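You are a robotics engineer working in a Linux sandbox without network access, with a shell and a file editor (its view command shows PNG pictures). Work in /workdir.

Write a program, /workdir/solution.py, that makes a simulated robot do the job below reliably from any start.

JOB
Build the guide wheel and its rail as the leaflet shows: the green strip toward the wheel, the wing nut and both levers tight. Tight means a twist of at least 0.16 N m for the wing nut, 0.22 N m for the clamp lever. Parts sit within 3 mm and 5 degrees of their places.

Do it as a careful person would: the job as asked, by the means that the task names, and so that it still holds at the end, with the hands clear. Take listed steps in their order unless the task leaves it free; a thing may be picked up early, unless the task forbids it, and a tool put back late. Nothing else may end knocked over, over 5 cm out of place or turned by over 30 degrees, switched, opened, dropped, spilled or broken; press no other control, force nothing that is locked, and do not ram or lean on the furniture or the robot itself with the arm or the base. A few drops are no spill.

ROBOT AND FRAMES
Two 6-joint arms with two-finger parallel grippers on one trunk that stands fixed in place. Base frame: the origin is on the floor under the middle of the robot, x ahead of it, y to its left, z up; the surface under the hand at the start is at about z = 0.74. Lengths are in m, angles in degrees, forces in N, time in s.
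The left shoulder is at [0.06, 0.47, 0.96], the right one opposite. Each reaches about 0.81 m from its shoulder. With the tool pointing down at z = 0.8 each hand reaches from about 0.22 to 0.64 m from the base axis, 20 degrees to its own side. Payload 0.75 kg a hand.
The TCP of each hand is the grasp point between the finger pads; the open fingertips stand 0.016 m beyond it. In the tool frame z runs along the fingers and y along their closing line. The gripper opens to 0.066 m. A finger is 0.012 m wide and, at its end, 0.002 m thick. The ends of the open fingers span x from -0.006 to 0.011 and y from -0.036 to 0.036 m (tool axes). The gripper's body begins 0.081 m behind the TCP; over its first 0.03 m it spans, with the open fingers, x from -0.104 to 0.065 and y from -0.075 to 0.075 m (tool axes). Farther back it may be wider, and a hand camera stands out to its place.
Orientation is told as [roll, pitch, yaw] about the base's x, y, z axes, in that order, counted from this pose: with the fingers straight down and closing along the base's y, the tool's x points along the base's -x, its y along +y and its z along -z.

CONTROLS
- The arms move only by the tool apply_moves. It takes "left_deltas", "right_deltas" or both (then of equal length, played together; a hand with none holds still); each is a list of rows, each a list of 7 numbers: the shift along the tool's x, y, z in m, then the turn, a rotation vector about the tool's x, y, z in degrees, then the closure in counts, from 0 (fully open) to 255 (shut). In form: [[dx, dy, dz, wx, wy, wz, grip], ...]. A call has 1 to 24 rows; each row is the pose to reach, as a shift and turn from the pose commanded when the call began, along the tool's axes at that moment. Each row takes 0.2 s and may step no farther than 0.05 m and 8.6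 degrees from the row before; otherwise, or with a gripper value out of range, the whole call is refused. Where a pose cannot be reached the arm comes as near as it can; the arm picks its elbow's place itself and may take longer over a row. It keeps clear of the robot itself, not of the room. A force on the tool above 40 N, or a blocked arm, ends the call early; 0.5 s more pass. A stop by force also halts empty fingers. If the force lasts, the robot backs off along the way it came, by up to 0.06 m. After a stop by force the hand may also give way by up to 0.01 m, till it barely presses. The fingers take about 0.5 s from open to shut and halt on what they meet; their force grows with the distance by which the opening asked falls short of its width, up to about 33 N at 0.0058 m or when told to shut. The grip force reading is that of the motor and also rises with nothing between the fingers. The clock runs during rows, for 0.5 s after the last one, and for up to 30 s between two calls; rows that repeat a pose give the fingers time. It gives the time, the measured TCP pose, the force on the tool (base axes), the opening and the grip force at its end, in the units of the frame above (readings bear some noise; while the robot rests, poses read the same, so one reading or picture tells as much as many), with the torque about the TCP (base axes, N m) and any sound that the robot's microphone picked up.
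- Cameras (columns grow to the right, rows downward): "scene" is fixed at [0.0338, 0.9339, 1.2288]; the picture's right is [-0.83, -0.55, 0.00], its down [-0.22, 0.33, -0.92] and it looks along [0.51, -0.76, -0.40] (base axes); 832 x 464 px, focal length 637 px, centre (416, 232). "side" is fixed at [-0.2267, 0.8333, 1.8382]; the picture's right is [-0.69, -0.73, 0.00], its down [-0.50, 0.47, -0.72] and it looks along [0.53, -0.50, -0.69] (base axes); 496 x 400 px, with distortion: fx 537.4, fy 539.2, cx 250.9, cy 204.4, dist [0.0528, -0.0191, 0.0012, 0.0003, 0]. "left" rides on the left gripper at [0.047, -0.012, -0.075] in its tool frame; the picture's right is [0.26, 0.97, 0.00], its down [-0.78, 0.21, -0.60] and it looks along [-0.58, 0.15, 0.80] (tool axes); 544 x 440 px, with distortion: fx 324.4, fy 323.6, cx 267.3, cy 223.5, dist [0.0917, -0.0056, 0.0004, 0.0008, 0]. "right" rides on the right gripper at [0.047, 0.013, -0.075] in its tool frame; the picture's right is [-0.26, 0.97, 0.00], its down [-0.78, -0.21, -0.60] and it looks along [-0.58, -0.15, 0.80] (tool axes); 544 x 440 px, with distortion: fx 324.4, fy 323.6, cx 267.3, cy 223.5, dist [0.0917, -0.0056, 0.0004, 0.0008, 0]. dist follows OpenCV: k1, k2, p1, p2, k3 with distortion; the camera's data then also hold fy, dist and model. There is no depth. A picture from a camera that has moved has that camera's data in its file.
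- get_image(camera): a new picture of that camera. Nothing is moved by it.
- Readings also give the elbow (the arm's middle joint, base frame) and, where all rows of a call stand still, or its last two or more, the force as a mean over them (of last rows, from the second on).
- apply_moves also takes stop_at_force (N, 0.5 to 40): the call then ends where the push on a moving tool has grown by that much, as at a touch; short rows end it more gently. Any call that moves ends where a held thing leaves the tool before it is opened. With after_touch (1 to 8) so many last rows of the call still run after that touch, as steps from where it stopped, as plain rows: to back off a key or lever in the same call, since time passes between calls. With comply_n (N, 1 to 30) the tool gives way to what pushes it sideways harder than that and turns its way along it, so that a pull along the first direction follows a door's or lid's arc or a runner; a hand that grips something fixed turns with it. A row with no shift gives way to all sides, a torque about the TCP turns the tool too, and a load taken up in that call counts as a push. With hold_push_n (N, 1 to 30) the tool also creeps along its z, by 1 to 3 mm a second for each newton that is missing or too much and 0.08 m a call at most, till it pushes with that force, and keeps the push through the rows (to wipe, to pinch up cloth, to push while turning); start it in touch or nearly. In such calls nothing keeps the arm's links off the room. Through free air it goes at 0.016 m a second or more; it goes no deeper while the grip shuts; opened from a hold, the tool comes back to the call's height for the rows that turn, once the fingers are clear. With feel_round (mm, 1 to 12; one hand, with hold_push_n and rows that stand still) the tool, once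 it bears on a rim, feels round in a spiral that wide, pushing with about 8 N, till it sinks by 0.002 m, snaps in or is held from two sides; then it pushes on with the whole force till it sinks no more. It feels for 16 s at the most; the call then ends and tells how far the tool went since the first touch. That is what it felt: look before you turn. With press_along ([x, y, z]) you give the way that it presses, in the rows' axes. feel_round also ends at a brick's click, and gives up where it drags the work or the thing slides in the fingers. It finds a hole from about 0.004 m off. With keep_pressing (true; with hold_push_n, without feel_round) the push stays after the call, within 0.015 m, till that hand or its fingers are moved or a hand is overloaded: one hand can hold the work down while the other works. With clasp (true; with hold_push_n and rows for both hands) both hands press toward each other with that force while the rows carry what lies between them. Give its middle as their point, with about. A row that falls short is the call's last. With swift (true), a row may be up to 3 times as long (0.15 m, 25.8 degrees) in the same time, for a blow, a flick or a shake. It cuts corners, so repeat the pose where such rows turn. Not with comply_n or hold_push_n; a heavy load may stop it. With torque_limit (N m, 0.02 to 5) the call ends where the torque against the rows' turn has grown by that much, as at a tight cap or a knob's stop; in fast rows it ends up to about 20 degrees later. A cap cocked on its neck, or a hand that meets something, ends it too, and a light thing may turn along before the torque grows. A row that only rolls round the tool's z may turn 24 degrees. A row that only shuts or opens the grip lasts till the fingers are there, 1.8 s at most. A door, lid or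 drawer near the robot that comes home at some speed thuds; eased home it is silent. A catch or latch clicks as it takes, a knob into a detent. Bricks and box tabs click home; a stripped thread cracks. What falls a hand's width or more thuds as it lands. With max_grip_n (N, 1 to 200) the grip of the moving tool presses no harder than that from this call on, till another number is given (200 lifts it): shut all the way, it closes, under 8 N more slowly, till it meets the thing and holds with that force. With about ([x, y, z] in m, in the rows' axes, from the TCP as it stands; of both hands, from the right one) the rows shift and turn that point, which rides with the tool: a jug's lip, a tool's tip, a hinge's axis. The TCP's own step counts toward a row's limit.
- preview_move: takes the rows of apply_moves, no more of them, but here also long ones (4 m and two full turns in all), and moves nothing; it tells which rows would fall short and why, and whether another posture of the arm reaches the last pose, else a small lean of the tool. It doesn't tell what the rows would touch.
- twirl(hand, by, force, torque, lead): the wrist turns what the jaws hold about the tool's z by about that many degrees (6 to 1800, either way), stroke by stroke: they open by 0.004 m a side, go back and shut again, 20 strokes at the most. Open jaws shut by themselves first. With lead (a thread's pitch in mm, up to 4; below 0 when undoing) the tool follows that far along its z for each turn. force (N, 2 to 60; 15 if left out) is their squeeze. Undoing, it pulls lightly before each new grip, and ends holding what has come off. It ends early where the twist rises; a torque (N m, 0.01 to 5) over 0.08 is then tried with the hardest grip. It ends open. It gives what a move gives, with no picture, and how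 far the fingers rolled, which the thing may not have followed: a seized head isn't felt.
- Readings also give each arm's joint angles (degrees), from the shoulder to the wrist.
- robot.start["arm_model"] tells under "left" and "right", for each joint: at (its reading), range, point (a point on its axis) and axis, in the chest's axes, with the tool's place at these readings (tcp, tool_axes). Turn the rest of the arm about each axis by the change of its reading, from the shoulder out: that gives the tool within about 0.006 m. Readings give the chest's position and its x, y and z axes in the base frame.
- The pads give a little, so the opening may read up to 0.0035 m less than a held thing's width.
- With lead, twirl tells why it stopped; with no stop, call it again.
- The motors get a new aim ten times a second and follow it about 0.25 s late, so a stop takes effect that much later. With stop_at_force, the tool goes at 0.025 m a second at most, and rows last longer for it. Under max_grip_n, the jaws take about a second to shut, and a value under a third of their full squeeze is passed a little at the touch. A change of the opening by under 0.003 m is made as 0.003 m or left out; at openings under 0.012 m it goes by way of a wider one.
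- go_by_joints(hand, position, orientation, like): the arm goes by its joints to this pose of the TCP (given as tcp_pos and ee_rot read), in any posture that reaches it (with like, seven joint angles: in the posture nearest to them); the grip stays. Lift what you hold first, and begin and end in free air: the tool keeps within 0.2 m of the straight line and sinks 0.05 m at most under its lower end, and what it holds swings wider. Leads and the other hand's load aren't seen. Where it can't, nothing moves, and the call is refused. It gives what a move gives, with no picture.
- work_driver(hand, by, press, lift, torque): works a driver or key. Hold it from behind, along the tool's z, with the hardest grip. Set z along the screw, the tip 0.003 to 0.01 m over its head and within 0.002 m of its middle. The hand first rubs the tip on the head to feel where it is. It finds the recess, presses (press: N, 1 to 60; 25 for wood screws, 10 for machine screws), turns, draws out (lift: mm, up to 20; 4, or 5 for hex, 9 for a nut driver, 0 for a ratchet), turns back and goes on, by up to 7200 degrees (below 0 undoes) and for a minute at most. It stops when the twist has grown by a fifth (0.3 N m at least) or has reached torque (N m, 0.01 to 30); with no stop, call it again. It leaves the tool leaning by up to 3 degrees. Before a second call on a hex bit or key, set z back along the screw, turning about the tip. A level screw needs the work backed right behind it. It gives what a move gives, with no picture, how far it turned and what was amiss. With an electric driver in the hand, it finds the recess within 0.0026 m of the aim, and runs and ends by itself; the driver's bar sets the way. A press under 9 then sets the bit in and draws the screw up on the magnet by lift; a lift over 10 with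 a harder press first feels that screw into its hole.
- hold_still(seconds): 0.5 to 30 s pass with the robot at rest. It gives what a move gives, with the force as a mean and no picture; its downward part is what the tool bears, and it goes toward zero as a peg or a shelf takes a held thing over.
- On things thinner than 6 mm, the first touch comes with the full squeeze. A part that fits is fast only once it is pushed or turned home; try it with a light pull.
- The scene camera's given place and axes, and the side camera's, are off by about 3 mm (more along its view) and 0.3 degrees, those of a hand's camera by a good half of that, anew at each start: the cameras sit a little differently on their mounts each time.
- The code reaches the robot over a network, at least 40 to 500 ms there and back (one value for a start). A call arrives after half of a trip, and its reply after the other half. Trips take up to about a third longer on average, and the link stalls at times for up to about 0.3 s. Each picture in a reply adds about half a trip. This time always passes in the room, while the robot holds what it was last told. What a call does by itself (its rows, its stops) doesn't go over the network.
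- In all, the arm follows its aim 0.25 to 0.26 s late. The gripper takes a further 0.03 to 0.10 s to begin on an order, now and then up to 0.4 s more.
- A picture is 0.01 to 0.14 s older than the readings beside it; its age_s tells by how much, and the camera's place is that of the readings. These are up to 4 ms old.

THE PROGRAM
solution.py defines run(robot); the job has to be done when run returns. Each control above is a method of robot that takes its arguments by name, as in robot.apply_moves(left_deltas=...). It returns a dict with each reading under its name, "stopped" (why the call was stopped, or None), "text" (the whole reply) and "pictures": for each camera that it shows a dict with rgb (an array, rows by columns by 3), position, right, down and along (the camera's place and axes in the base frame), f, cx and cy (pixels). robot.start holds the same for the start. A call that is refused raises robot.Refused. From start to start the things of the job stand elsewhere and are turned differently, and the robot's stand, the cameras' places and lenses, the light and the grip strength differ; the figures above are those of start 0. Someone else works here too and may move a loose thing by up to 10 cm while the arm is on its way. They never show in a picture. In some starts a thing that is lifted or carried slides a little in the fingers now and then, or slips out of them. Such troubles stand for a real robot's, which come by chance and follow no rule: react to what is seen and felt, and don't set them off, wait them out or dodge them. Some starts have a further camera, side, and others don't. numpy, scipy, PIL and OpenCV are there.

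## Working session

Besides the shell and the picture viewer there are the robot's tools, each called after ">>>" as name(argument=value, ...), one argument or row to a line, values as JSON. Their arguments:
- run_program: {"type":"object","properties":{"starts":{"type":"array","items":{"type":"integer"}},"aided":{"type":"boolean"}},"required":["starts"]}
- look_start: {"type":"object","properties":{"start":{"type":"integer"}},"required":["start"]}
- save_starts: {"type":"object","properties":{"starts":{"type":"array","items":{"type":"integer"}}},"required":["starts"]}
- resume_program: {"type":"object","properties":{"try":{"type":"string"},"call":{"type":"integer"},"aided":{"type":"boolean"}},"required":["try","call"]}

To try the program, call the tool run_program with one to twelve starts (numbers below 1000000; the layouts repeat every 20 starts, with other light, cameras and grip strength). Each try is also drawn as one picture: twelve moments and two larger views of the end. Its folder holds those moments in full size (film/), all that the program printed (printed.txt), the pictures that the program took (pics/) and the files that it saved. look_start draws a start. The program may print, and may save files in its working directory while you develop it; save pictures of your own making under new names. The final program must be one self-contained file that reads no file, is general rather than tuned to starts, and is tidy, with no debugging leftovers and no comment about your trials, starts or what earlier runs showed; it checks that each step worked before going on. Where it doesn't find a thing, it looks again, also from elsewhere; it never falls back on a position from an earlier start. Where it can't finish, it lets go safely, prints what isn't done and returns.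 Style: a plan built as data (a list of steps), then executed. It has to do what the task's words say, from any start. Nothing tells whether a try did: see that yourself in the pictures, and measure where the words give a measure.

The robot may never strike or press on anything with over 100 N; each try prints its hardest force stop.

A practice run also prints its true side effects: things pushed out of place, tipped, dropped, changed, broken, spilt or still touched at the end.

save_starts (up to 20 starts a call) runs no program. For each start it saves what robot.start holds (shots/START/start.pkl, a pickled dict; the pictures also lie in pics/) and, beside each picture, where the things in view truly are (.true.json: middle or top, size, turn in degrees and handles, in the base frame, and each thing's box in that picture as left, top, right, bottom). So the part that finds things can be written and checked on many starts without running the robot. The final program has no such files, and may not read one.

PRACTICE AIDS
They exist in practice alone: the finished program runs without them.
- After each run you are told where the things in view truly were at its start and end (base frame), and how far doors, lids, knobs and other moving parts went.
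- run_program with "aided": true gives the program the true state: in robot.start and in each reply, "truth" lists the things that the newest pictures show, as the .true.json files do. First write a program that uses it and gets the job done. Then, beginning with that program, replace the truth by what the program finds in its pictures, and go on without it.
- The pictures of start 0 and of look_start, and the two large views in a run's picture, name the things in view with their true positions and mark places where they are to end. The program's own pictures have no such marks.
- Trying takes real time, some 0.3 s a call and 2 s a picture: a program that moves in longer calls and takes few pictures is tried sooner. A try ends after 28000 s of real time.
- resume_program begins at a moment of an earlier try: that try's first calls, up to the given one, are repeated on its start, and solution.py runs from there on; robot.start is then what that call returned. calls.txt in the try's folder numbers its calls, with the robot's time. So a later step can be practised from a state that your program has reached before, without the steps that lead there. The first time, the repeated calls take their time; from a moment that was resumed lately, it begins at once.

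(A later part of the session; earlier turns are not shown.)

```bash
cd /workdir; cat > dev/cam.py <<'EOF'
import numpy as np, cv2, pickle, json, glob
def K(p): return np.array([[p['f'],0,p['cx']],[0,p.get('fy',p['f']),p['cy']],[0,0,1.]])
def D(p): return np.array(p.get('dist',np.zeros(5)),float)
def Rc(p):
    M=np.array([p['right'],p['down'],p['along']],float); u,s,v=np.linalg.svd(M); return u@v
def proj(p,X):
    X=np.asarray(X,float).reshape(-1,3)
    c=(X-np.array(p['position']))@Rc(p).T
    return cv2.projectPoints(c,np.zeros(3),np.zeros(3),K(p),D(p))[0].reshape(-1,2)
def rays(p,uv):
    n=cv2.undistortPoints(np.asarray(uv,float).reshape(-1,1,2),K(p),D(p)).reshape(-1,2)
    return np.c_[n,np.ones(len(n))]@Rc(p)
def onz(p,uv,z):
    d=rays(p,uv); o=np.array(p['position']); return o+d*((z-o[2])/d[:,2])[:,None]
def start(i): return pickle.load(open(f'/workdir/shots/{i}/start.pkl','rb'))
def truth(i): return json.load(open(f'/workdir/shots/{i}/pics/000_scene.true.json'))['things']
def top(p,x0,x1,y0,y1,z,res=0.001):
    xs=np.arange(x1,x0,-res); ys=np.arange(y1,y0,-res)
    X,Y=np.meshgrid(xs,ys,indexing='ij')
    P=np.c_[X.ravel(),Y.ravel(),np.full(X.size,z)]
    uv=proj(p,P).astype(np.float32).reshape(*X.shape,2)
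    dep=((P-np.array(p['position']))@np.array(p['along'])).reshape(X.shape)
    uv[dep<0.02]=-10
    return cv2.remap(p['rgb'],uv[...,0],uv[...,1],cv2.INTER_CUBIC)
def load(path):
    p=json.load(open(path[:-4]+'.json')); p['rgb']=cv2.imread(path)[...,::-1].copy(); return p
def save(name,rgb): cv2.imwrite(name,np.ascontiguousarray(rgb[...,::-1]))
EOF
cd dev; python3 -c "
from cam import *
s=start(0);p=s['pictures']['scene']
print(onz(p,[(465,247),(378,258),(448,216),(353,261),(437,285),(519,226)],0.748).round(3))
ims=[]
for i in range(20):
    p=start(i)['pictures']['scene']
    im=top(p,0.2,0.9,-0.7,0.7,0.745,0.0025).copy()
    for sg in (1,-1):
        cv2.circle(im,(int((0.7-sg*0.47)/0.0025),int((0.9-0.06)/0.0025)),int(0.6/0.0025),(255,0,0),1)
    cv2.putText(im,str(i),(5,20),0,0.7,(255,255,0),2)
    ims.append(im)
save('../out/tops.png',np.vstack([np.hstack(ims[k:k+4]) for k in range(0,20,4)]))
"
```

```text
[[ 0.54   0.015  0.748]
 [ 0.643  0.139  0.748]
 [ 0.642 -0.096  0.748]
 [ 0.672  0.172  0.748]
 [ 0.505  0.166  0.748]
 [ 0.501 -0.128  0.748]]
```

View /workdir/out/tops.png

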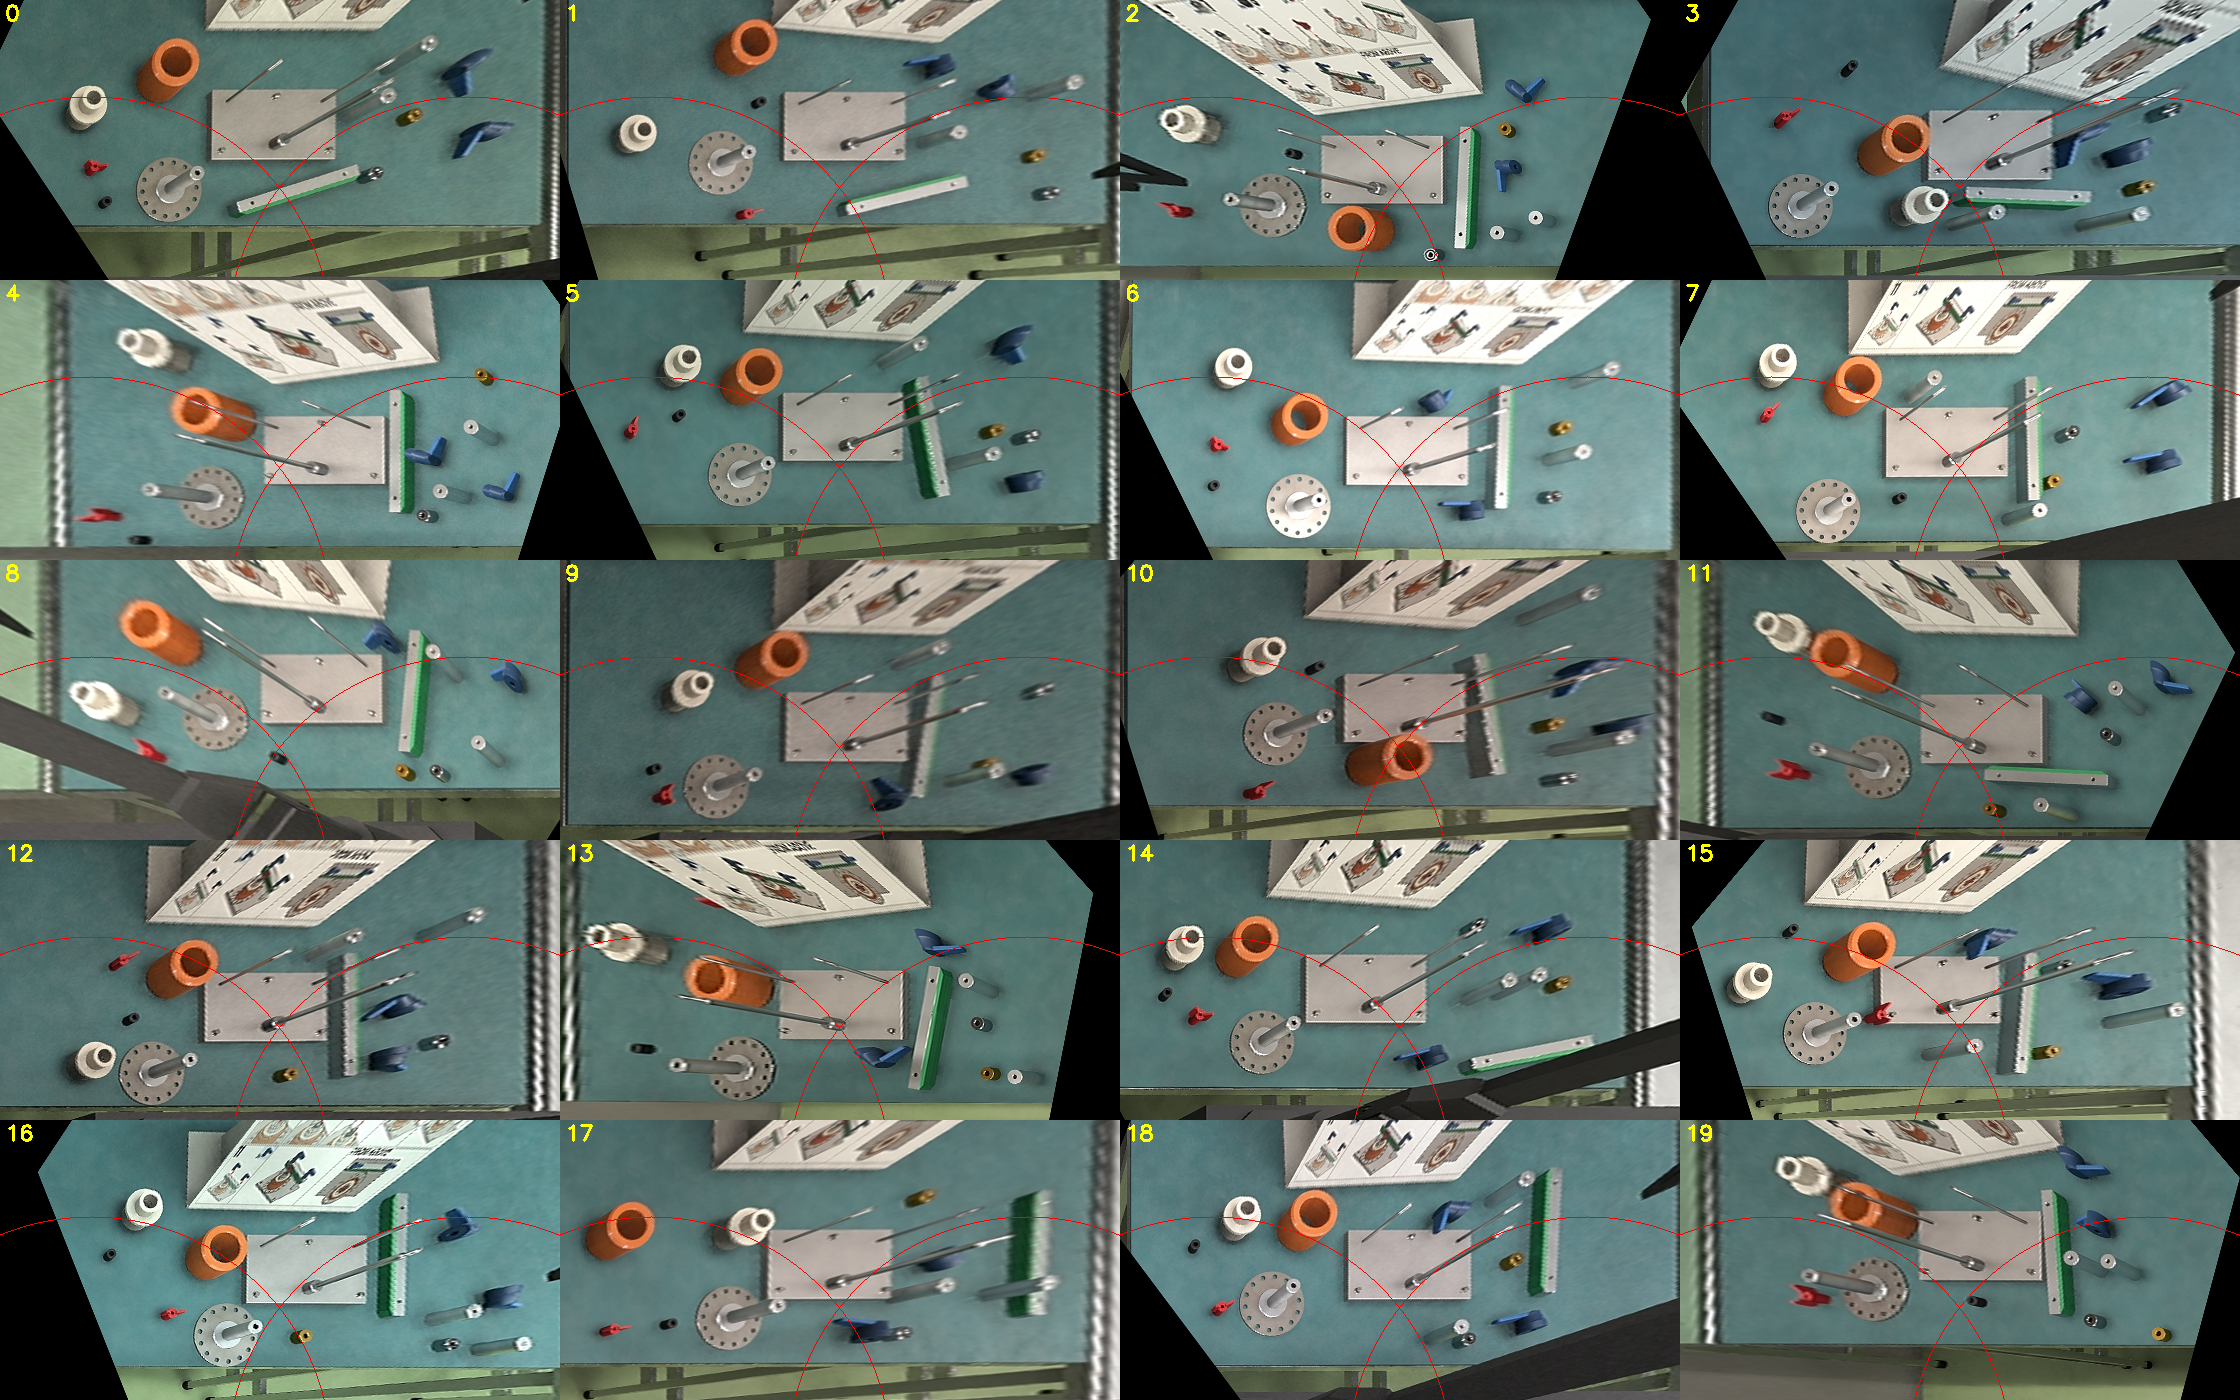

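```bash
cd /workdir; cat > dev/lib0.py <<'EOF'
import numpy as np, pickle, os
from scipy.spatial.transform import Rotation as Rot
R0=np.diag([-1.,1,-1])
def Rof(r): return Rot.from_euler('xyz',r,degrees=True).as_matrix()@R0
def rpy(R): return Rot.from_matrix(R@R0).as_euler('xyz',degrees=True)
def rv(v): return Rot.from_rotvec(np.radians(v)).as_matrix()
SH={'left':np.array([.06,.47,.96]),'right':np.array([.06,-.47,.96])}
def lean_R(h,p,lean,spin=0,az=None):
    d=np.array(p)-SH[h]
    if az is None: az=np.degrees(np.arctan2(d[1],d[0]))
    return rv([0,0,az])@rv([0,-lean,0])@rv([0,0,spin])@R0
def reach(h,p,R): return np.linalg.norm(np.array(p)-0.2*R[:,2]-SH[h])
class Rig:
    def __init__(s,robot):
        s.r=robot; s.last=robot.start; s.grip={'left':0,'right':0}; s.log=[]; s.cmd={}
    def call(s,name,**k):
        r=getattr(s.r,name)(**k)
        if 'left_tcp_pos' in r: s.last=r
        s.log.append((name,k,{a:(b if a!='pictures' else {c:{x:y for x,y in p.items() if x!='rgb'} for c,p in b.items()}) for a,b in r.items()}))
        return r
    def dump(s): pickle.dump(s.log,open('log.pkl','wb'))
    def pose(s,h): return np.array(s.last[h+'_tcp_pos']),Rof(s.last[h+'_ee_rot'])
    def joints(s,h,p,R):
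        r=s.call('go_by_joints',hand=h,position=list(map(float,p)),orientation=list(map(float,rpy(R))))
        s.cmd[h]=(np.array(p,float),R); return r
    def line(s,h,p,R,step=0.03,ang=8,grip=None,hold=0,**k):
        p0,Ra=s.cmd[h]
        if grip is not None: s.grip[h]=grip
        d=Ra.T@(np.array(p)-p0); w=np.degrees(Rot.from_matrix(Ra.T@R).as_rotvec())
        n=max(1,int(np.ceil(max(np.linalg.norm(d)/step,np.linalg.norm(w)/ang))))
        if n+hold>24:
            s.line(h,p0+Ra@d/2,Ra@rv(w/2),step,ang); return s.line(h,p,R,step,ang,hold=hold,**k)
        rows=[[*map(float,d*min(1,i/n)),*map(float,w*min(1,i/n)),s.grip[h]] for i in range(1,n+1+hold)]
        r=s.call('apply_moves',**{h+'_deltas':rows},**k)
        s.cmd[h]=(np.array(p,float),R); return r
    def rep(s,h,tag=''):
        p,R=s.pose(h); c,Rc=s.cmd[h]; L=s.last
        print(tag,h,'t',L['clock'],'cmd',c.round(4),'err mm',((p-c)*1000).round(1),'rot',np.degrees(Rot.from_matrix(R@Rc.T).as_rotvec()).round(1),'F',L[h+'_force'],'T',L[h+'_torque'],'q',L[h+'_joint angles'],'w',L[h+'_grip_width'],L[h+'_finger_force'],L['stopped'],list(L['pictures']))
EOF
cat > solution.py <<'EOF'
import sys; sys.path.insert(0,'/workdir/dev')
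from lib0 import *
def run(robot):
    g=Rig(robot)
    g.joints('left',[0.35,0.35,1.05],R0); g.rep('left')
    h='right'
    p=[0.5,-0.1,1.0]; g.joints(h,p,lean_R(h,p,20)); g.rep(h)
    for p,l in (([0.62,-0.12,0.95],35),([0.68,-0.08,0.93],55),([0.72,-0.14,0.93],55),([0.68,-0.06,0.88],60)):
        R=lean_R(h,p,l,az=25); print(reach(h,p,R))
        r=g.line(h,p,R); g.rep(h); print(r['text'][:300])
        r=g.call('get_image',camera=h); print(r['text'][:300], list(r))
    r=g.call('preview_move',right_deltas=[[0,0.4,0,0,0,0,0],[0,0.8,0,0,0,0,0]]); print(r['text'],list(r))
    p=[0.5,-0.15,0.98]; g.line(h,p,lean_R(h,p,10)); g.rep(h); g.call('get_image',camera=h)
    p=[0.38,-0.3,1.0]; g.line(h,p,lean_R(h,p,0)); g.rep(h); g.call('get_image',camera=h)
    h='left'
    p=[0.5,0.2,1.0]; g.joints(h,p,lean_R(h,p,20)); g.rep(h)
    for p,l in (([0.62,0.14,0.95],35),([0.68,0.1,0.93],55),([0.72,0.14,0.93],55),([0.68,0.08,0.88],60)):
        R=lean_R(h,p,l,az=-25); print(reach(h,p,R))
        r=g.line(h,p,R); g.rep(h)
        r=g.call('get_image',camera=h)
    g.dump()
EOF
```

```text
(no output)
```

>>> run_program(
  starts=[0],
)

```text
start 0: the program ran to its end; ended at 28 s after 24 calls; force stops 0; side effects: none; picture: runs/003_start0/film.png
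truly, at the start (base frame, m): bronze bush middle [0.598, -0.293, 0.747], turned 45.0 degrees; wheel disc middle [0.427, 0.284, 0.765], turned -8.0 degrees; wheel tyre middle [0.697, 0.314, 0.758], turned 126.0 degrees; wheel hub middle [0.612, 0.506, 0.759], turned -145.0 degrees; ball bearing middle [0.457, -0.197, 0.748], turned 131.0 degrees; black spacer middle [0.392, 0.447, 0.746], turned 92.0 degrees; guide rail middle [0.414, -0.01, 0.748], turned -72.0 degrees; post sleeve middle [0.727, -0.249, 0.761], turned 106.0 degrees; post sleeve middle [0.608, -0.159, 0.761], turned -164.0 degrees; wing nut middle [0.474, 0.481, 0.752], turned 76.0 degrees; clamp lever middle [0.533, -0.444, 0.752], turned 165.0 degrees; clamp lever middle [0.693, -0.415, 0.752], turned -139.0 degrees
truly, at the end (base frame, m): bronze bush middle [0.598, -0.293, 0.747], turned 45.0 degrees; wheel disc middle [0.427, 0.284, 0.765], turned -8.0 degrees; wheel tyre middle [0.697, 0.314, 0.758], turned 126.0 degrees; wheel hub middle [0.612, 0.506, 0.759], turned -145.0 degrees; ball bearing middle [0.457, -0.197, 0.748], turned 131.0 degrees; black spacer middle [0.392, 0.447, 0.746], turned 92.0 degrees; guide rail middle [0.414, -0.01, 0.748], turned -72.0 degrees; post sleeve middle [0.727, -0.249, 0.761], turned 106.0 degrees; post sleeve middle [0.608, -0.159, 0.761], turned -164.0 degrees; wing nut middle [0.474, 0.481, 0.752], turned 76.0 degrees; clamp lever middle [0.533, -0.444, 0.752], turned 165.0 degrees; clamp lever middle [0.693, -0.415, 0.752], turned -139.0 degrees; leaflet middle [0.916, -0.014, 0.873], turned -90.0 degrees
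]
clock: 9.0
left_tcp_pos: [0.3499, 0.3494, 1.043]
left_ee_rot: [0.6, 1.2, 0.0]
left_force: [6.2, -2.8, 2.1]
left_torque: [0.12, 0.2, 0.01]
left_grip_width: 0.066
left_finger_force: 0.0
left_joint angles: [22.6, -7.5, 0.0, 101.8, -0.1, 87.1, 22.6]
left_elbow: [0.078, 0.4618, 1.265]
right_tcp_pos: [0.7
taken ['stopped', 'text', 'taken', 'pictures']
0.572908965371205
 right t 11.2 cmd [ 0.68 -0.06  0.88] err mm [ -3.2  -0.9 -12.8] rot [-0.7  1.5  0. ] F [-7.2, -6.6, 4.9] T [-0.1, 0.2, -0.21] q [36.1, 58.7, 0.0, 49.3, -33.9, 17.0, 38.5] w 0.066 0.0 None []
clock: 11.2
left_tcp_pos: [0.3498, 0.3495, 1.043]
left_ee_rot: [0.6, 1.2, 0.0]
left_force: [6.8, -2.3, 1.5]
left_torque: [0.08, 0.17, 0.02]
left_grip_width: 0.066
left_finger_force: 0.1
left_joint angles: [22.6, -7.6, 0.0, 101.9, -0.1, 87.1, 22.6]
left_elbow: [0.078, 0.4618, 1.265]
right_tcp_pos: [0
taken ['stopped', 'text', 'taken', 'pictures']
right hand would fall short: row 1, 2 (row 1: joint 2 at its end (1 is at the shoulder); short by 0.3 m and 0.0 degrees; no clear posture reaches the last pose from here) ['stopped', 'text', 'right hand would fall short', 'pictures']
 right t 14.6 cmd [ 0.5  -0.15  0.98] err mm [ -2.7  -3.4 -24.4] rot [-1.7  2.  -0.3] F [1.2, 0.5, -6.2] T [-0.02, -0.17, 0.0] q [36.0, 33.5, 0.0, 61.0, -0.2, 78.2, 0.2] w 0.066 0.1 None []
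 right t 17.3 cmd [ 0.38 -0.3   1.  ] err mm [ 0.5  1.8 -6.7] rot [-0.4  1.   0.1] F [10.0, 5.5, 1.3] T [0.19, -0.26, 0.0] q [28.1, 2.8, 0.0, 99.4, 0.1, 78.9, 0.0] w 0.066 0.1 None []
 left t 19.5 cmd [0.5 0.2 1. ] err mm [-4.3  3.1 -8.9] rot [0.8 1.5 0.4] F [-9.1, 5.2, -1.0] T [0.17, 0.31, 0.0] q [31.5, 18.5, 0.0, 80.2, 0.0, 63.1, 0.2] w 0.066 0.0 None []
0.5575685061061869
 left t 21.4 cmd [0.62 0.14 0.95] err mm [ -3.1   3.8 -13. ] rot [1.  1.5 0.2] F [-14.3, 8.5, 0.3] T [0.13, 0.33, 0.03] q [31.6, 40.6, 0.0, 58.0, -5.2, 48.6, 8.9] w 0.066 0.0 None []
0.5656544940664557
 left t 23.5 cmd [0.68 0.1  0.93] err mm [ -0.6   4.2 -15.2] rot [0.9 1.7 0.3] F [-9.9, 7.8, 3.1] T [0.16, 0.33, 0.09] q [32.2, 50.4, 0.0, 53.1, -14.7, 24.4, 17.9] w 0.066 0.0 None []
0.5803667482225532
 left t 25.4 cmd [0.72 0.14 0.93] err mm [ -1.7   5.  -14.9] rot [0.7 1.1 0.4] F [-19.7, 9.6, 0.8] T [-0.14, -0.33, -0.04] q [26.8, 54.2, 0.0, 46.2, -4.1, 26.0, 4.8] w 0.066 0.1 None []
0.5613845988347649
 left t 27.4 cmd [0.68 0.08 0.88] err mm [-3.6 -0.4 -9. ] rot [0.3 1.2 0.2] F [2.6, -4.2, 2.5] T [0.14, 0.2, 0.23] q [34.6, 55.2, 0.0, 55.8, -38.0, 13.3, 42.6] w 0.066 0.0 None []
```

```bash
cd /workdir; grep -E '^ (left|right)' runs/003_start0/printed.txt | head -8; ls runs/003_start0/pics; python3 -c "
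import cv2,glob,numpy as np
f=[x for x in sorted(glob.glob('runs/003_start0/pics/*.png')) if '000_' not in x]
ims=[cv2.imread(x)[::-1,::-1] for x in f]
while len(ims)%4: ims.append(ims[0]*0)
cv2.imwrite('out/a.png',np.vstack([np.hstack(ims[k:k+4]) for k in range(0,len(ims),4)]))
"
```

```text
 left t 1.3 cmd [0.35 0.35 1.05] err mm [ 0.6 -1.3 -6. ] rot [ 0.6  1.2 -0.1] F [9.9, -4.9, 4.0] T [0.16, 0.3, 0.01] q [22.7, -7.4, 0.0, 101.5, -0.1, 87.3, 22.6] w 0.066 0.1 None []
 right t 3.1 cmd [ 0.5 -0.1  1. ] err mm [-1.  -1.2 -5.2] rot [-0.5  1.  -0.6] F [0.0, -0.3, 3.1] T [-0.05, 0.27, -0.02] q [40.0, 31.8, 0.0, 58.2, 0.1, 71.2, 0.5] w 0.066 0.0 None []
 right t 4.9 cmd [ 0.62 -0.12  0.95] err mm [ -4.3  -2.6 -11.1] rot [-1.   1.5  0.3] F [-15.6, -10.3, -1.2] T [-0.03, 0.24, 0.0] q [33.4, 43.2, 0.0, 52.9, -5.9, 51.1, 10.4] w 0.066 0.0 None []
 right t 7.0 cmd [ 0.68 -0.08  0.93] err mm [ -1.7  -4.4 -15.9] rot [-1.1  1.6 -0.3] F [-13.9, -10.9, 1.7] T [-0.1, 0.31, -0.09] q [34.0, 53.3, 0.0, 47.7, -16.7, 27.4, 20.3] w 0.066 0.1 None []
 right t 9.0 cmd [ 0.72 -0.14  0.93] err mm [ -1.8  -5.4 -17.2] rot [-0.8  1.5 -0.2] F [-18.9, -8.9, 1.2] T [-0.12, 0.06, -0.03] q [26.7, 54.5, 0.0, 45.8, -3.5, 26.5, 4.2] w 0.066 0.0 None []
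 right t 11.2 cmd [ 0.68 -0.06  0.88] err mm [ -3.2  -0.9 -12.8] rot [-0.7  1.5  0. ] F [-7.2, -6.6, 4.9] T [-0.1, 0.2, -0.21] q [36.1, 58.7, 0.0, 49.3, -33.9, 17.0, 38.5] w 0.066 0.0 None []
 right t 14.6 cmd [ 0.5  -0.15  0.98] err mm [ -2.7  -3.4 -24.4] rot [-1.7  2.  -0.3] F [1.2, 0.5, -6.2] T [-0.02, -0.17, 0.0] q [36.0, 33.5, 0.0, 61.0, -0.2, 78.2, 0.2] w 0.066 0.1 None []
 right t 17.3 cmd [ 0.38 -0.3   1.  ] err mm [ 0.5  1.8 -6.7] rot [-0.4  1.   0.1] F [10.0, 5.5, 1.3] T [0.19, -0.26, 0.0] q [28.1, 2.8, 0.0, 99.4, 0.1, 78.9, 0.0] w 0.066 0.1 None []
000_left.json
000_left.png
000_right.json
000_right.png
000_scene.json
000_scene.png
000_side.json
000_side.png
004_right.json
004_right.png
007_right.json
007_right.png
009_right.json
009_right.png
012_right.json
012_right.png
015_right.json
015_right.png
018_right.json
018_right.png
021_left.json
021_left.png
024_left.json
024_left.png
026_left.json
026_left.png
028_left.json
028_left.png
```

View /workdir/out/a.png

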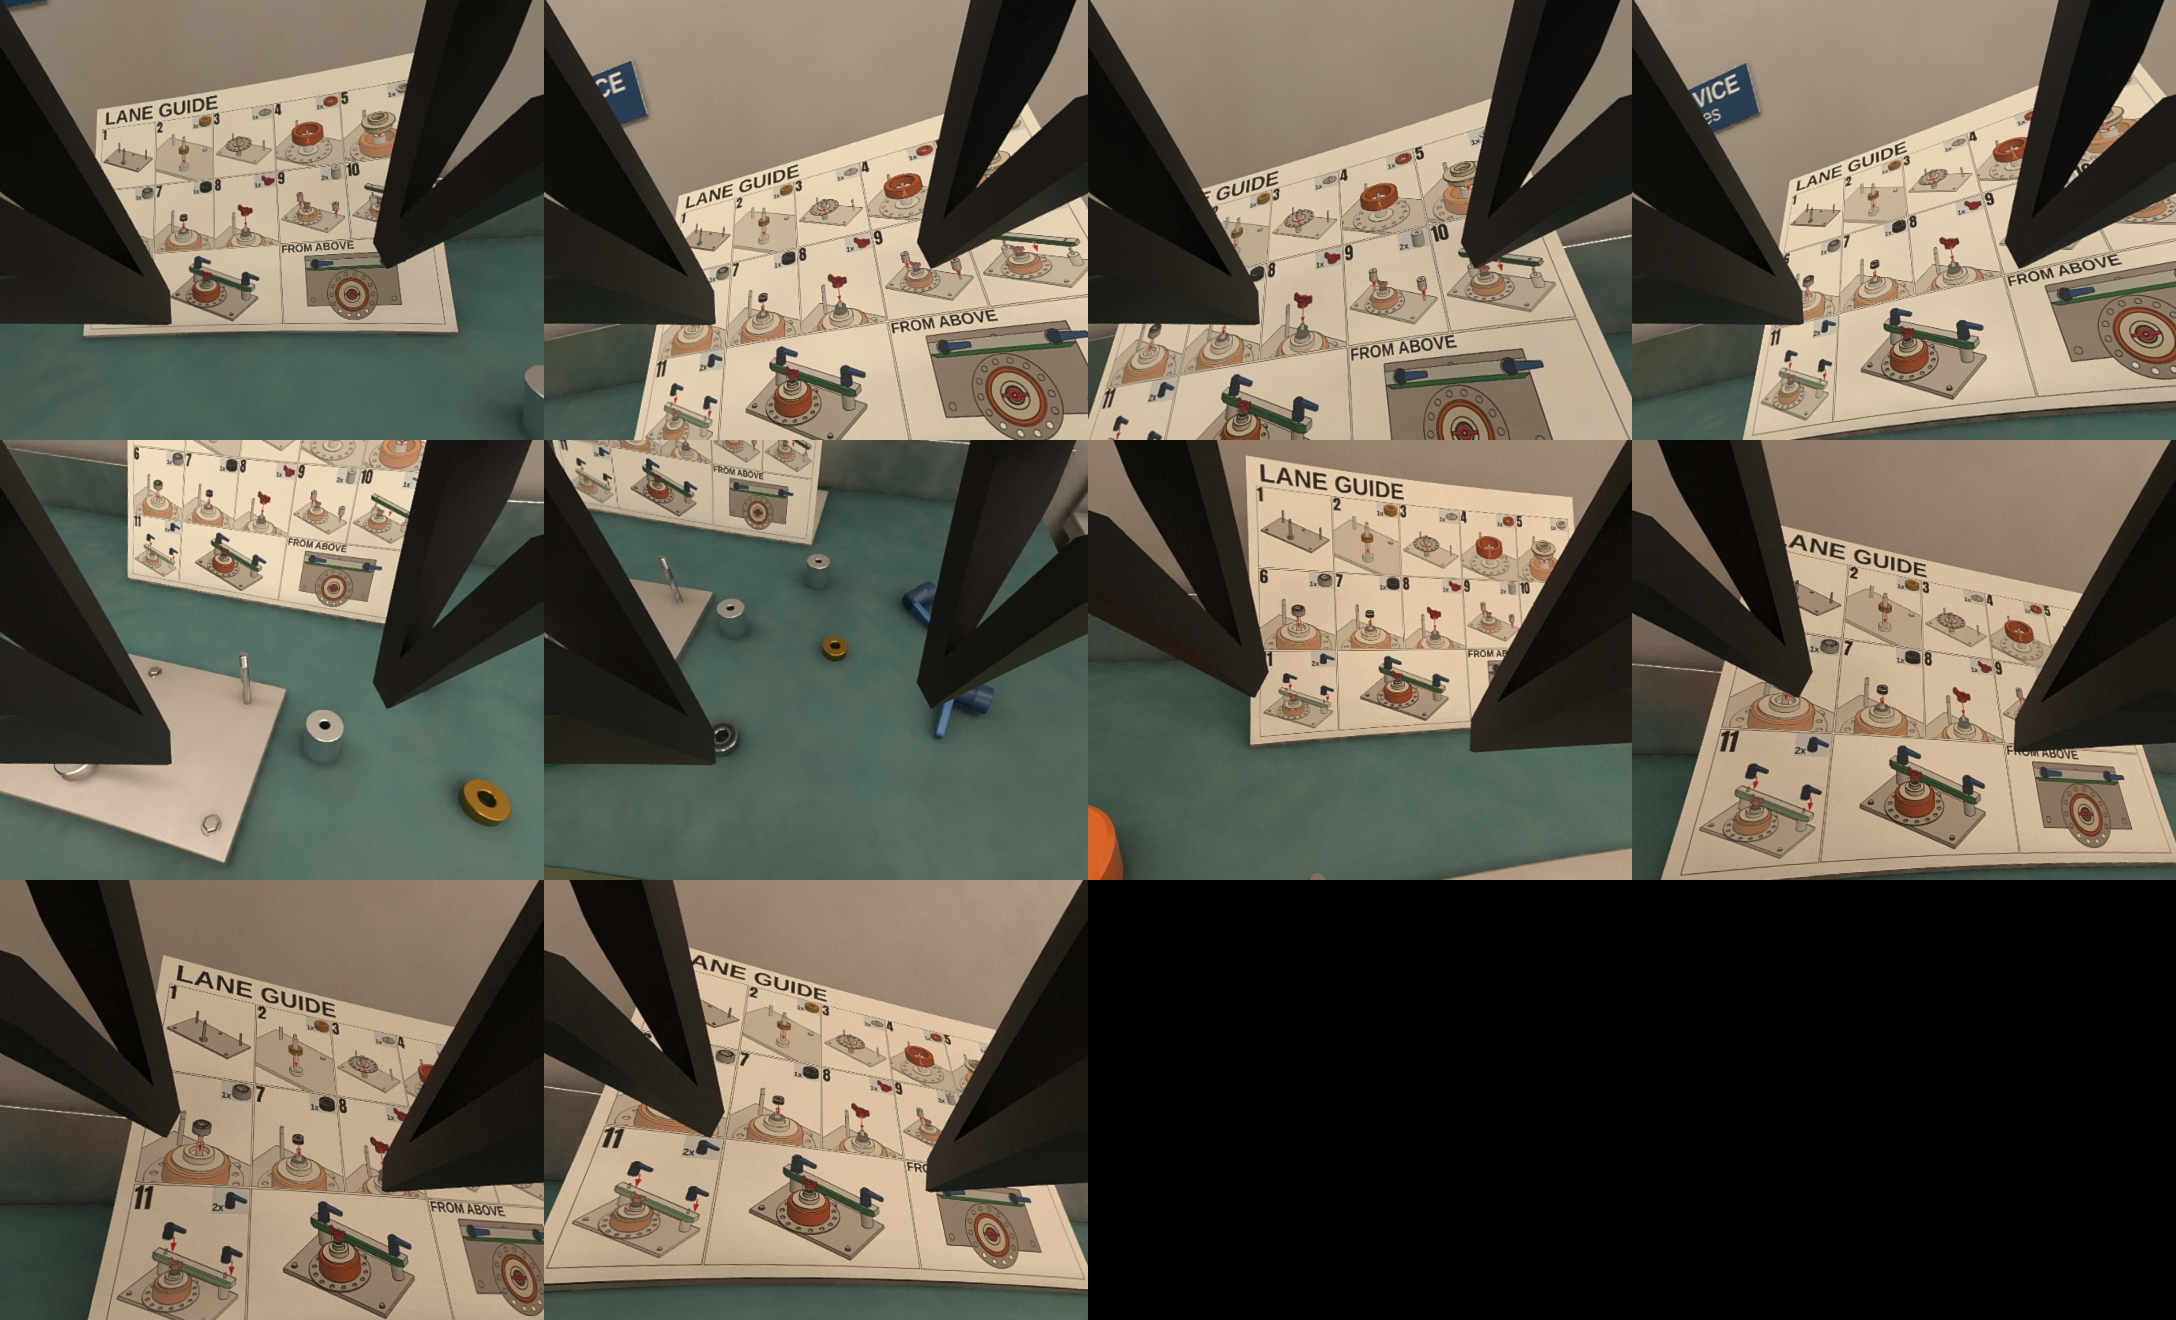

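View /workdir/runs/003_start0/film.png

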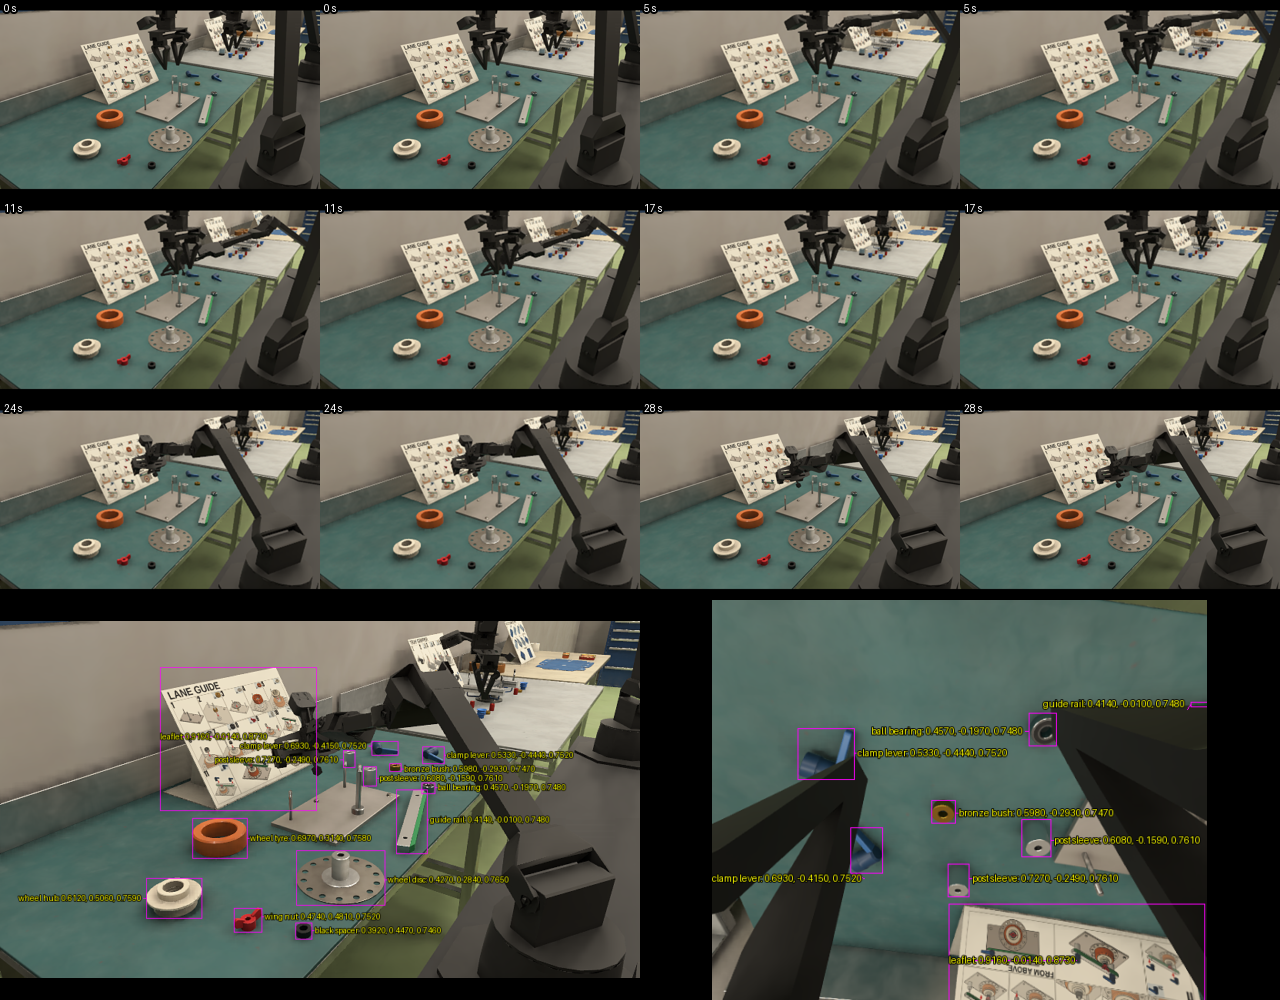

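```bash
cd /workdir; python3 -c "
import cv2,glob,numpy as np
def c(f,x0,y0,x1,y1,s): return cv2.resize(cv2.imread('runs/003_start0/pics/'+f)[::-1,::-1][y0:y1,x0:x1],None,fx=s,fy=s,interpolation=cv2.INTER_LANCZOS4)
a=c('004_right.png',190,70,420,260,4); b=c('028_left.png',120,150,350,340,4)
d=c('009_right.png',210,130,440,320,4); e=c('012_right.png',200,250,430,440,4)
cv2.imwrite('out/a.png',np.vstack([np.hstack([a,b]),np.hstack([d,e])]))
"
```

```text
(no output)
```

View /workdir/out/a.png

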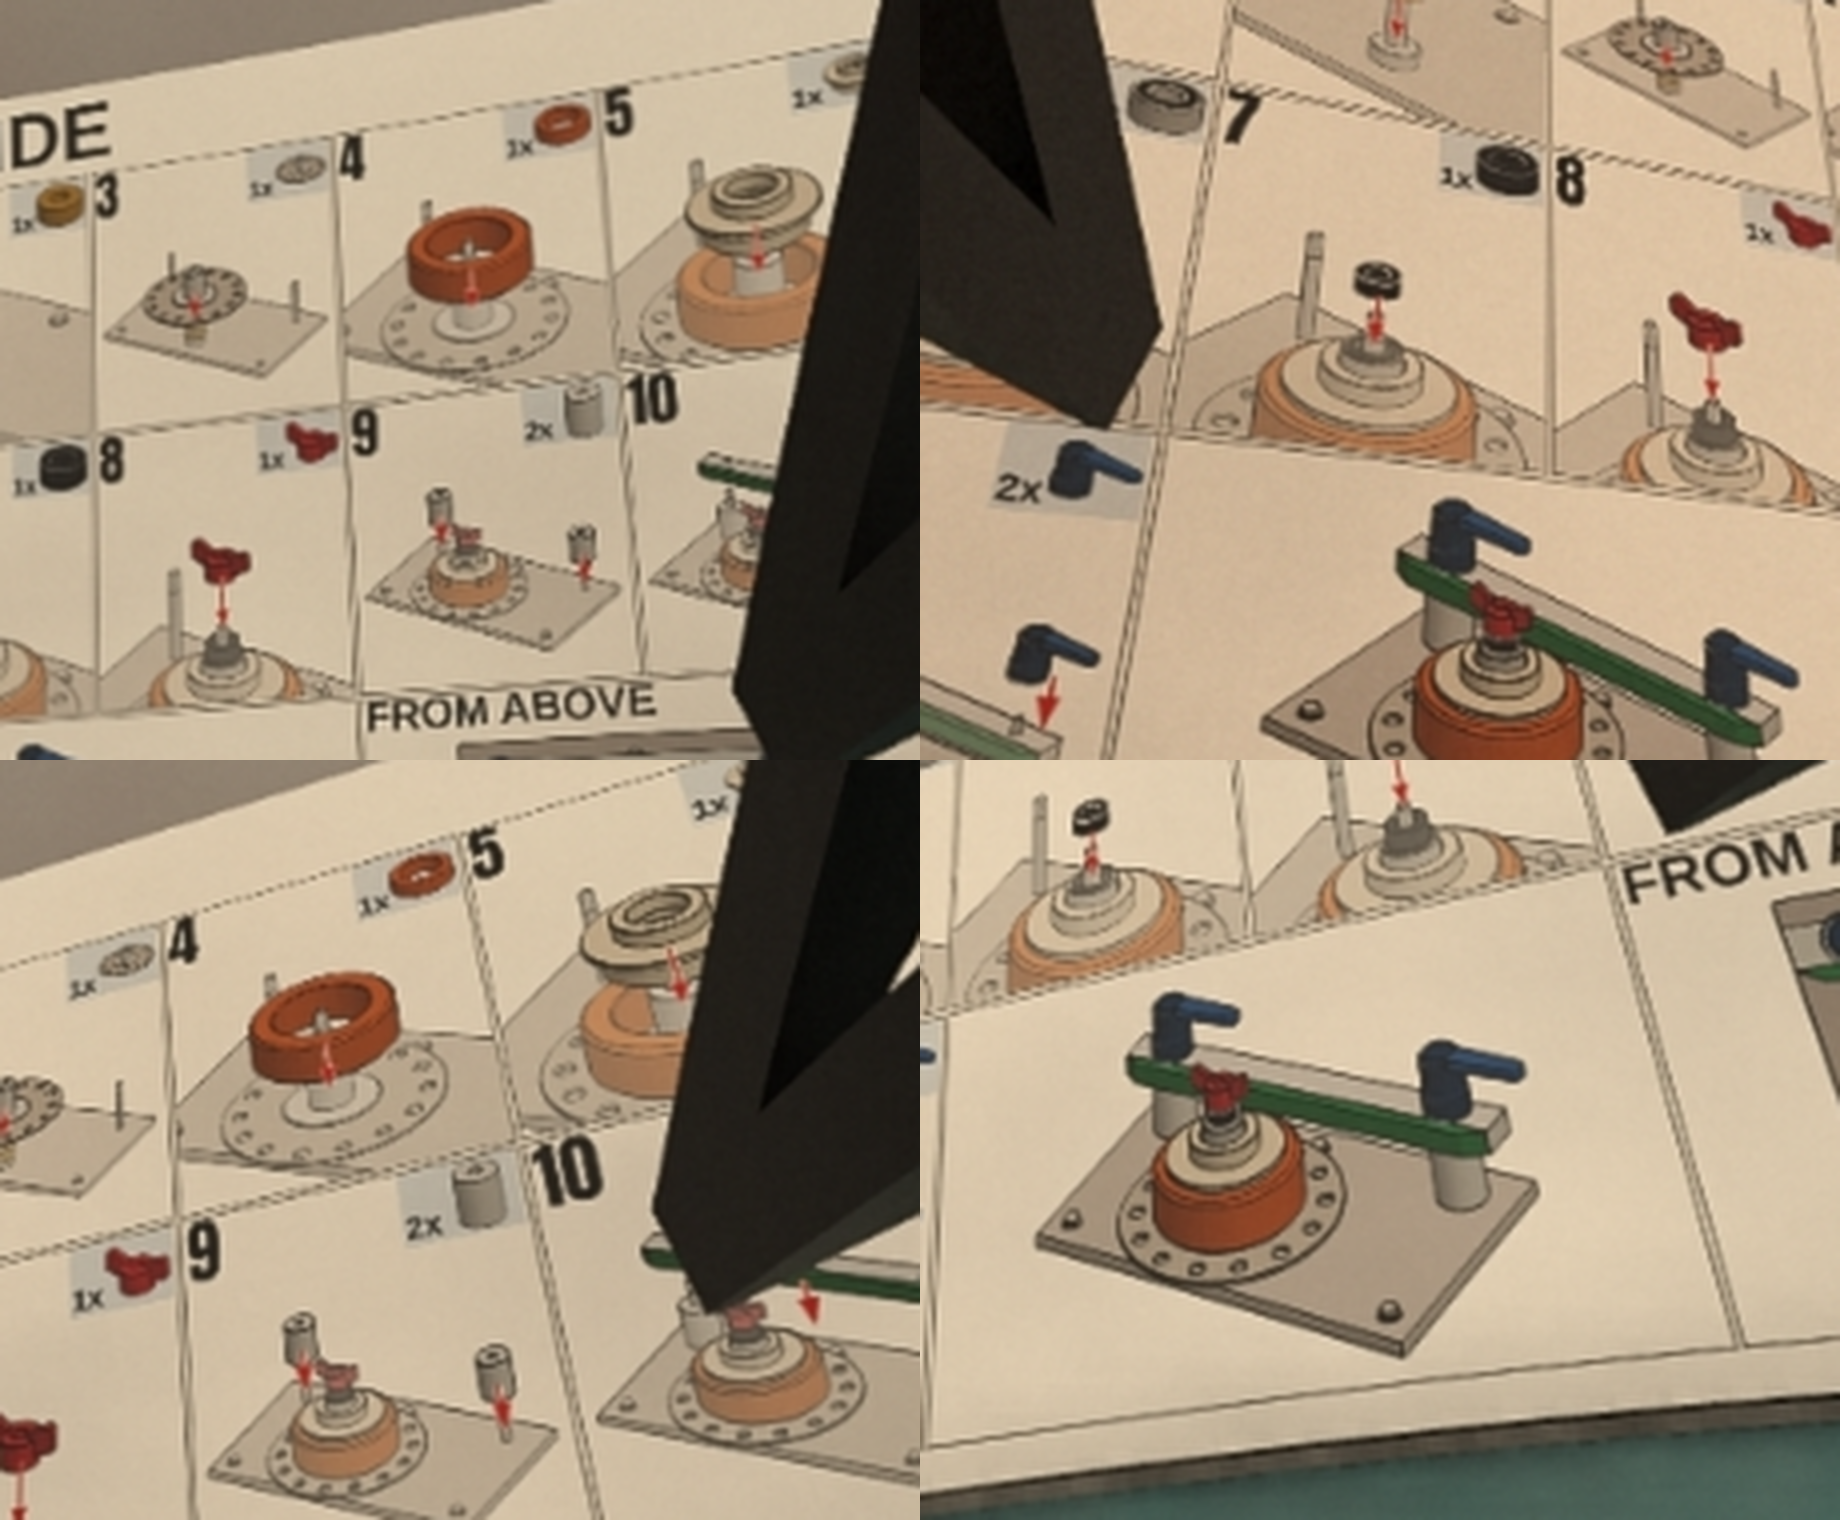

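```bash
cd /workdir; cat >> dev/lib0.py <<'EOF'
CAM={'left':np.array([0.047,-0.012,-0.075]),'right':np.array([0.047,0.013,-0.075])}
def view(h,X,dist,lean,spin=0,az=None,off=-0.0):
    "tool pose whose camera looks past the TCP at X, dist beyond the TCP"
    R=lean_R(h,X,lean,spin,az)
    d=-CAM[h]+np.array([off,0,0]); d/=np.linalg.norm(d)
    return np.array(X)-R@(CAM[h]+d*(dist+0.089)),R
EOF
cat > solution.py <<'EOF'
import sys; sys.path.insert(0,'/workdir/dev')
from lib0 import *
def run(robot):
    g=Rig(robot)
    def shot(h,X,dist,lean,spin=0,az=None,off=0.01,j=False):
        p,R=view(h,X,dist,lean,spin,az,off); p[2]+=0.01
        if reach(h,p,R)>0.598: print('far',reach(h,p,R)); return
        try:
            if j: g.joints(h,p,R)
            else: g.line(h,p,R,hold=2)
        except robot.Refused as e: print('refused',e); return
        g.rep(h); g.call('get_image',camera=h)
    g.joints('left',[0.3,0.4,1.05],R0)
    h='right'
    g.joints(h,[0.4,-0.2,1.0],lean_R(h,[0.4,-0.2,1],0))
    A=[0.54,0.015,0.80]
    shot(h,[0.58,0.0,0.75],0.28,0); shot(h,[0.58,0.0,0.75],0.2,10); shot(h,A,0.15,15); shot(h,[0.54,0.015,0.85],0.05,30)
    shot(h,[0.642,-0.096,0.80],0.15,15);shot(h,[0.642,-0.096,0.81],0.04,35)
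    shot(h,[0.608,-0.159,0.77],0.1,15);shot(h,[0.608,-0.159,0.77],0.04,15)
    shot(h,[0.598,-0.293,0.75],0.05,5);shot(h,[0.457,-0.197,0.75],0.05,0)
    shot(h,[0.533,-0.444,0.76],0.08,0);shot(h,[0.533,-0.444,0.76],0.08,0,az=70);shot(h,[0.533,-0.444,0.76],0.08,0,az=-70)
    shot(h,[0.693,-0.415,0.76],0.08,10)
    shot(h,[0.45,-0.12,0.76],0.08,0)
    g.line(h,[0.4,-0.2,1.0],lean_R(h,[0.4,-0.2,1],0))
    p=[0.5,-0.03,0.97]; g.joints(h,p,lean_R(h,p,25,168)); g.rep(h); g.call('get_image',camera=h)
    shot(h,[0.54,0.015,0.85],0.05,32,168); shot(h,[0.57,-0.03,0.75],0.2,40,168)
    p=[0.45,-0.1,0.97]; g.line(h,p,lean_R(h,p,10,168))
    p=[0.48,-0.04,0.95]; g.joints(h,p,lean_R(h,p,25,0,az=45)); g.rep(h)
    h='left'
    shot(h,[0.45,-0.07,1.0],0.17,55,az=-45,j=True)
    g.call('get_image',camera='scene')
    g.joints('right',[0.3,-0.3,1.0],R0)
    g.line(h,[0.35,0.3,1.0],R0)
    shot(h,[0.427,0.284,0.77],0.12,0); shot(h,[0.427,0.284,0.77],0.07,25)
    shot(h,[0.392,0.447,0.75],0.05,0); shot(h,[0.474,0.481,0.755],0.05,0); shot(h,[0.474,0.481,0.755],0.06,25,az=-14); shot(h,[0.474,0.481,0.755],0.06,0,az=76)
    shot(h,[0.612,0.506,0.76],0.08,0); shot(h,[0.612,0.506,0.76],0.08,30)
    shot(h,[0.697,0.314,0.76],0.1,10); shot(h,[0.697,0.314,0.76],0.08,35)
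    shot(h,[0.643,0.139,0.80],0.15,15);shot(h,[0.58,0.04,0.75],0.28,0)
    g.dump()
EOF
cat > dev/sheet.py <<'EOF'
import sys,cv2,glob,numpy as np,os
# sheet.py rundir [first last] [cols] [scale]
d=sys.argv[1]; a=int(sys.argv[2]) if len(sys.argv)>2 else 0; b=int(sys.argv[3]) if len(sys.argv)>3 else 999
cols=int(sys.argv[4]) if len(sys.argv)>4 else 4; sc=float(sys.argv[5]) if len(sys.argv)>5 else 1
f=[x for x in sorted(glob.glob(d+'/pics/*.png'),key=lambda x:int(os.path.basename(x).split('_')[0])) if not os.path.basename(x).startswith('000_')][a:b]
ims=[]
for k,x in enumerate(f):
    im=cv2.imread(x)
    if im.shape[1]!=544: im=cv2.resize(im,(544,int(544*im.shape[0]/im.shape[1])),interpolation=cv2.INTER_AREA); im=np.vstack([im,np.zeros((440-im.shape[0],544,3),np.uint8)])
    im=cv2.resize(im,None,fx=sc,fy=sc,interpolation=cv2.INTER_AREA)
    cv2.putText(im,f'{a+k}:'+os.path.basename(x)[:-4],(4,16),0,0.55,(0,255,255),1); ims.append(im)
while len(ims)%cols: ims.append(ims[0]*0)
cv2.imwrite('/workdir/out/a.png',np.vstack([np.hstack(ims[k:k+cols]) for k in range(0,len(ims),cols)]))
print(len(f))
EOF
```

```text
(no output)
```

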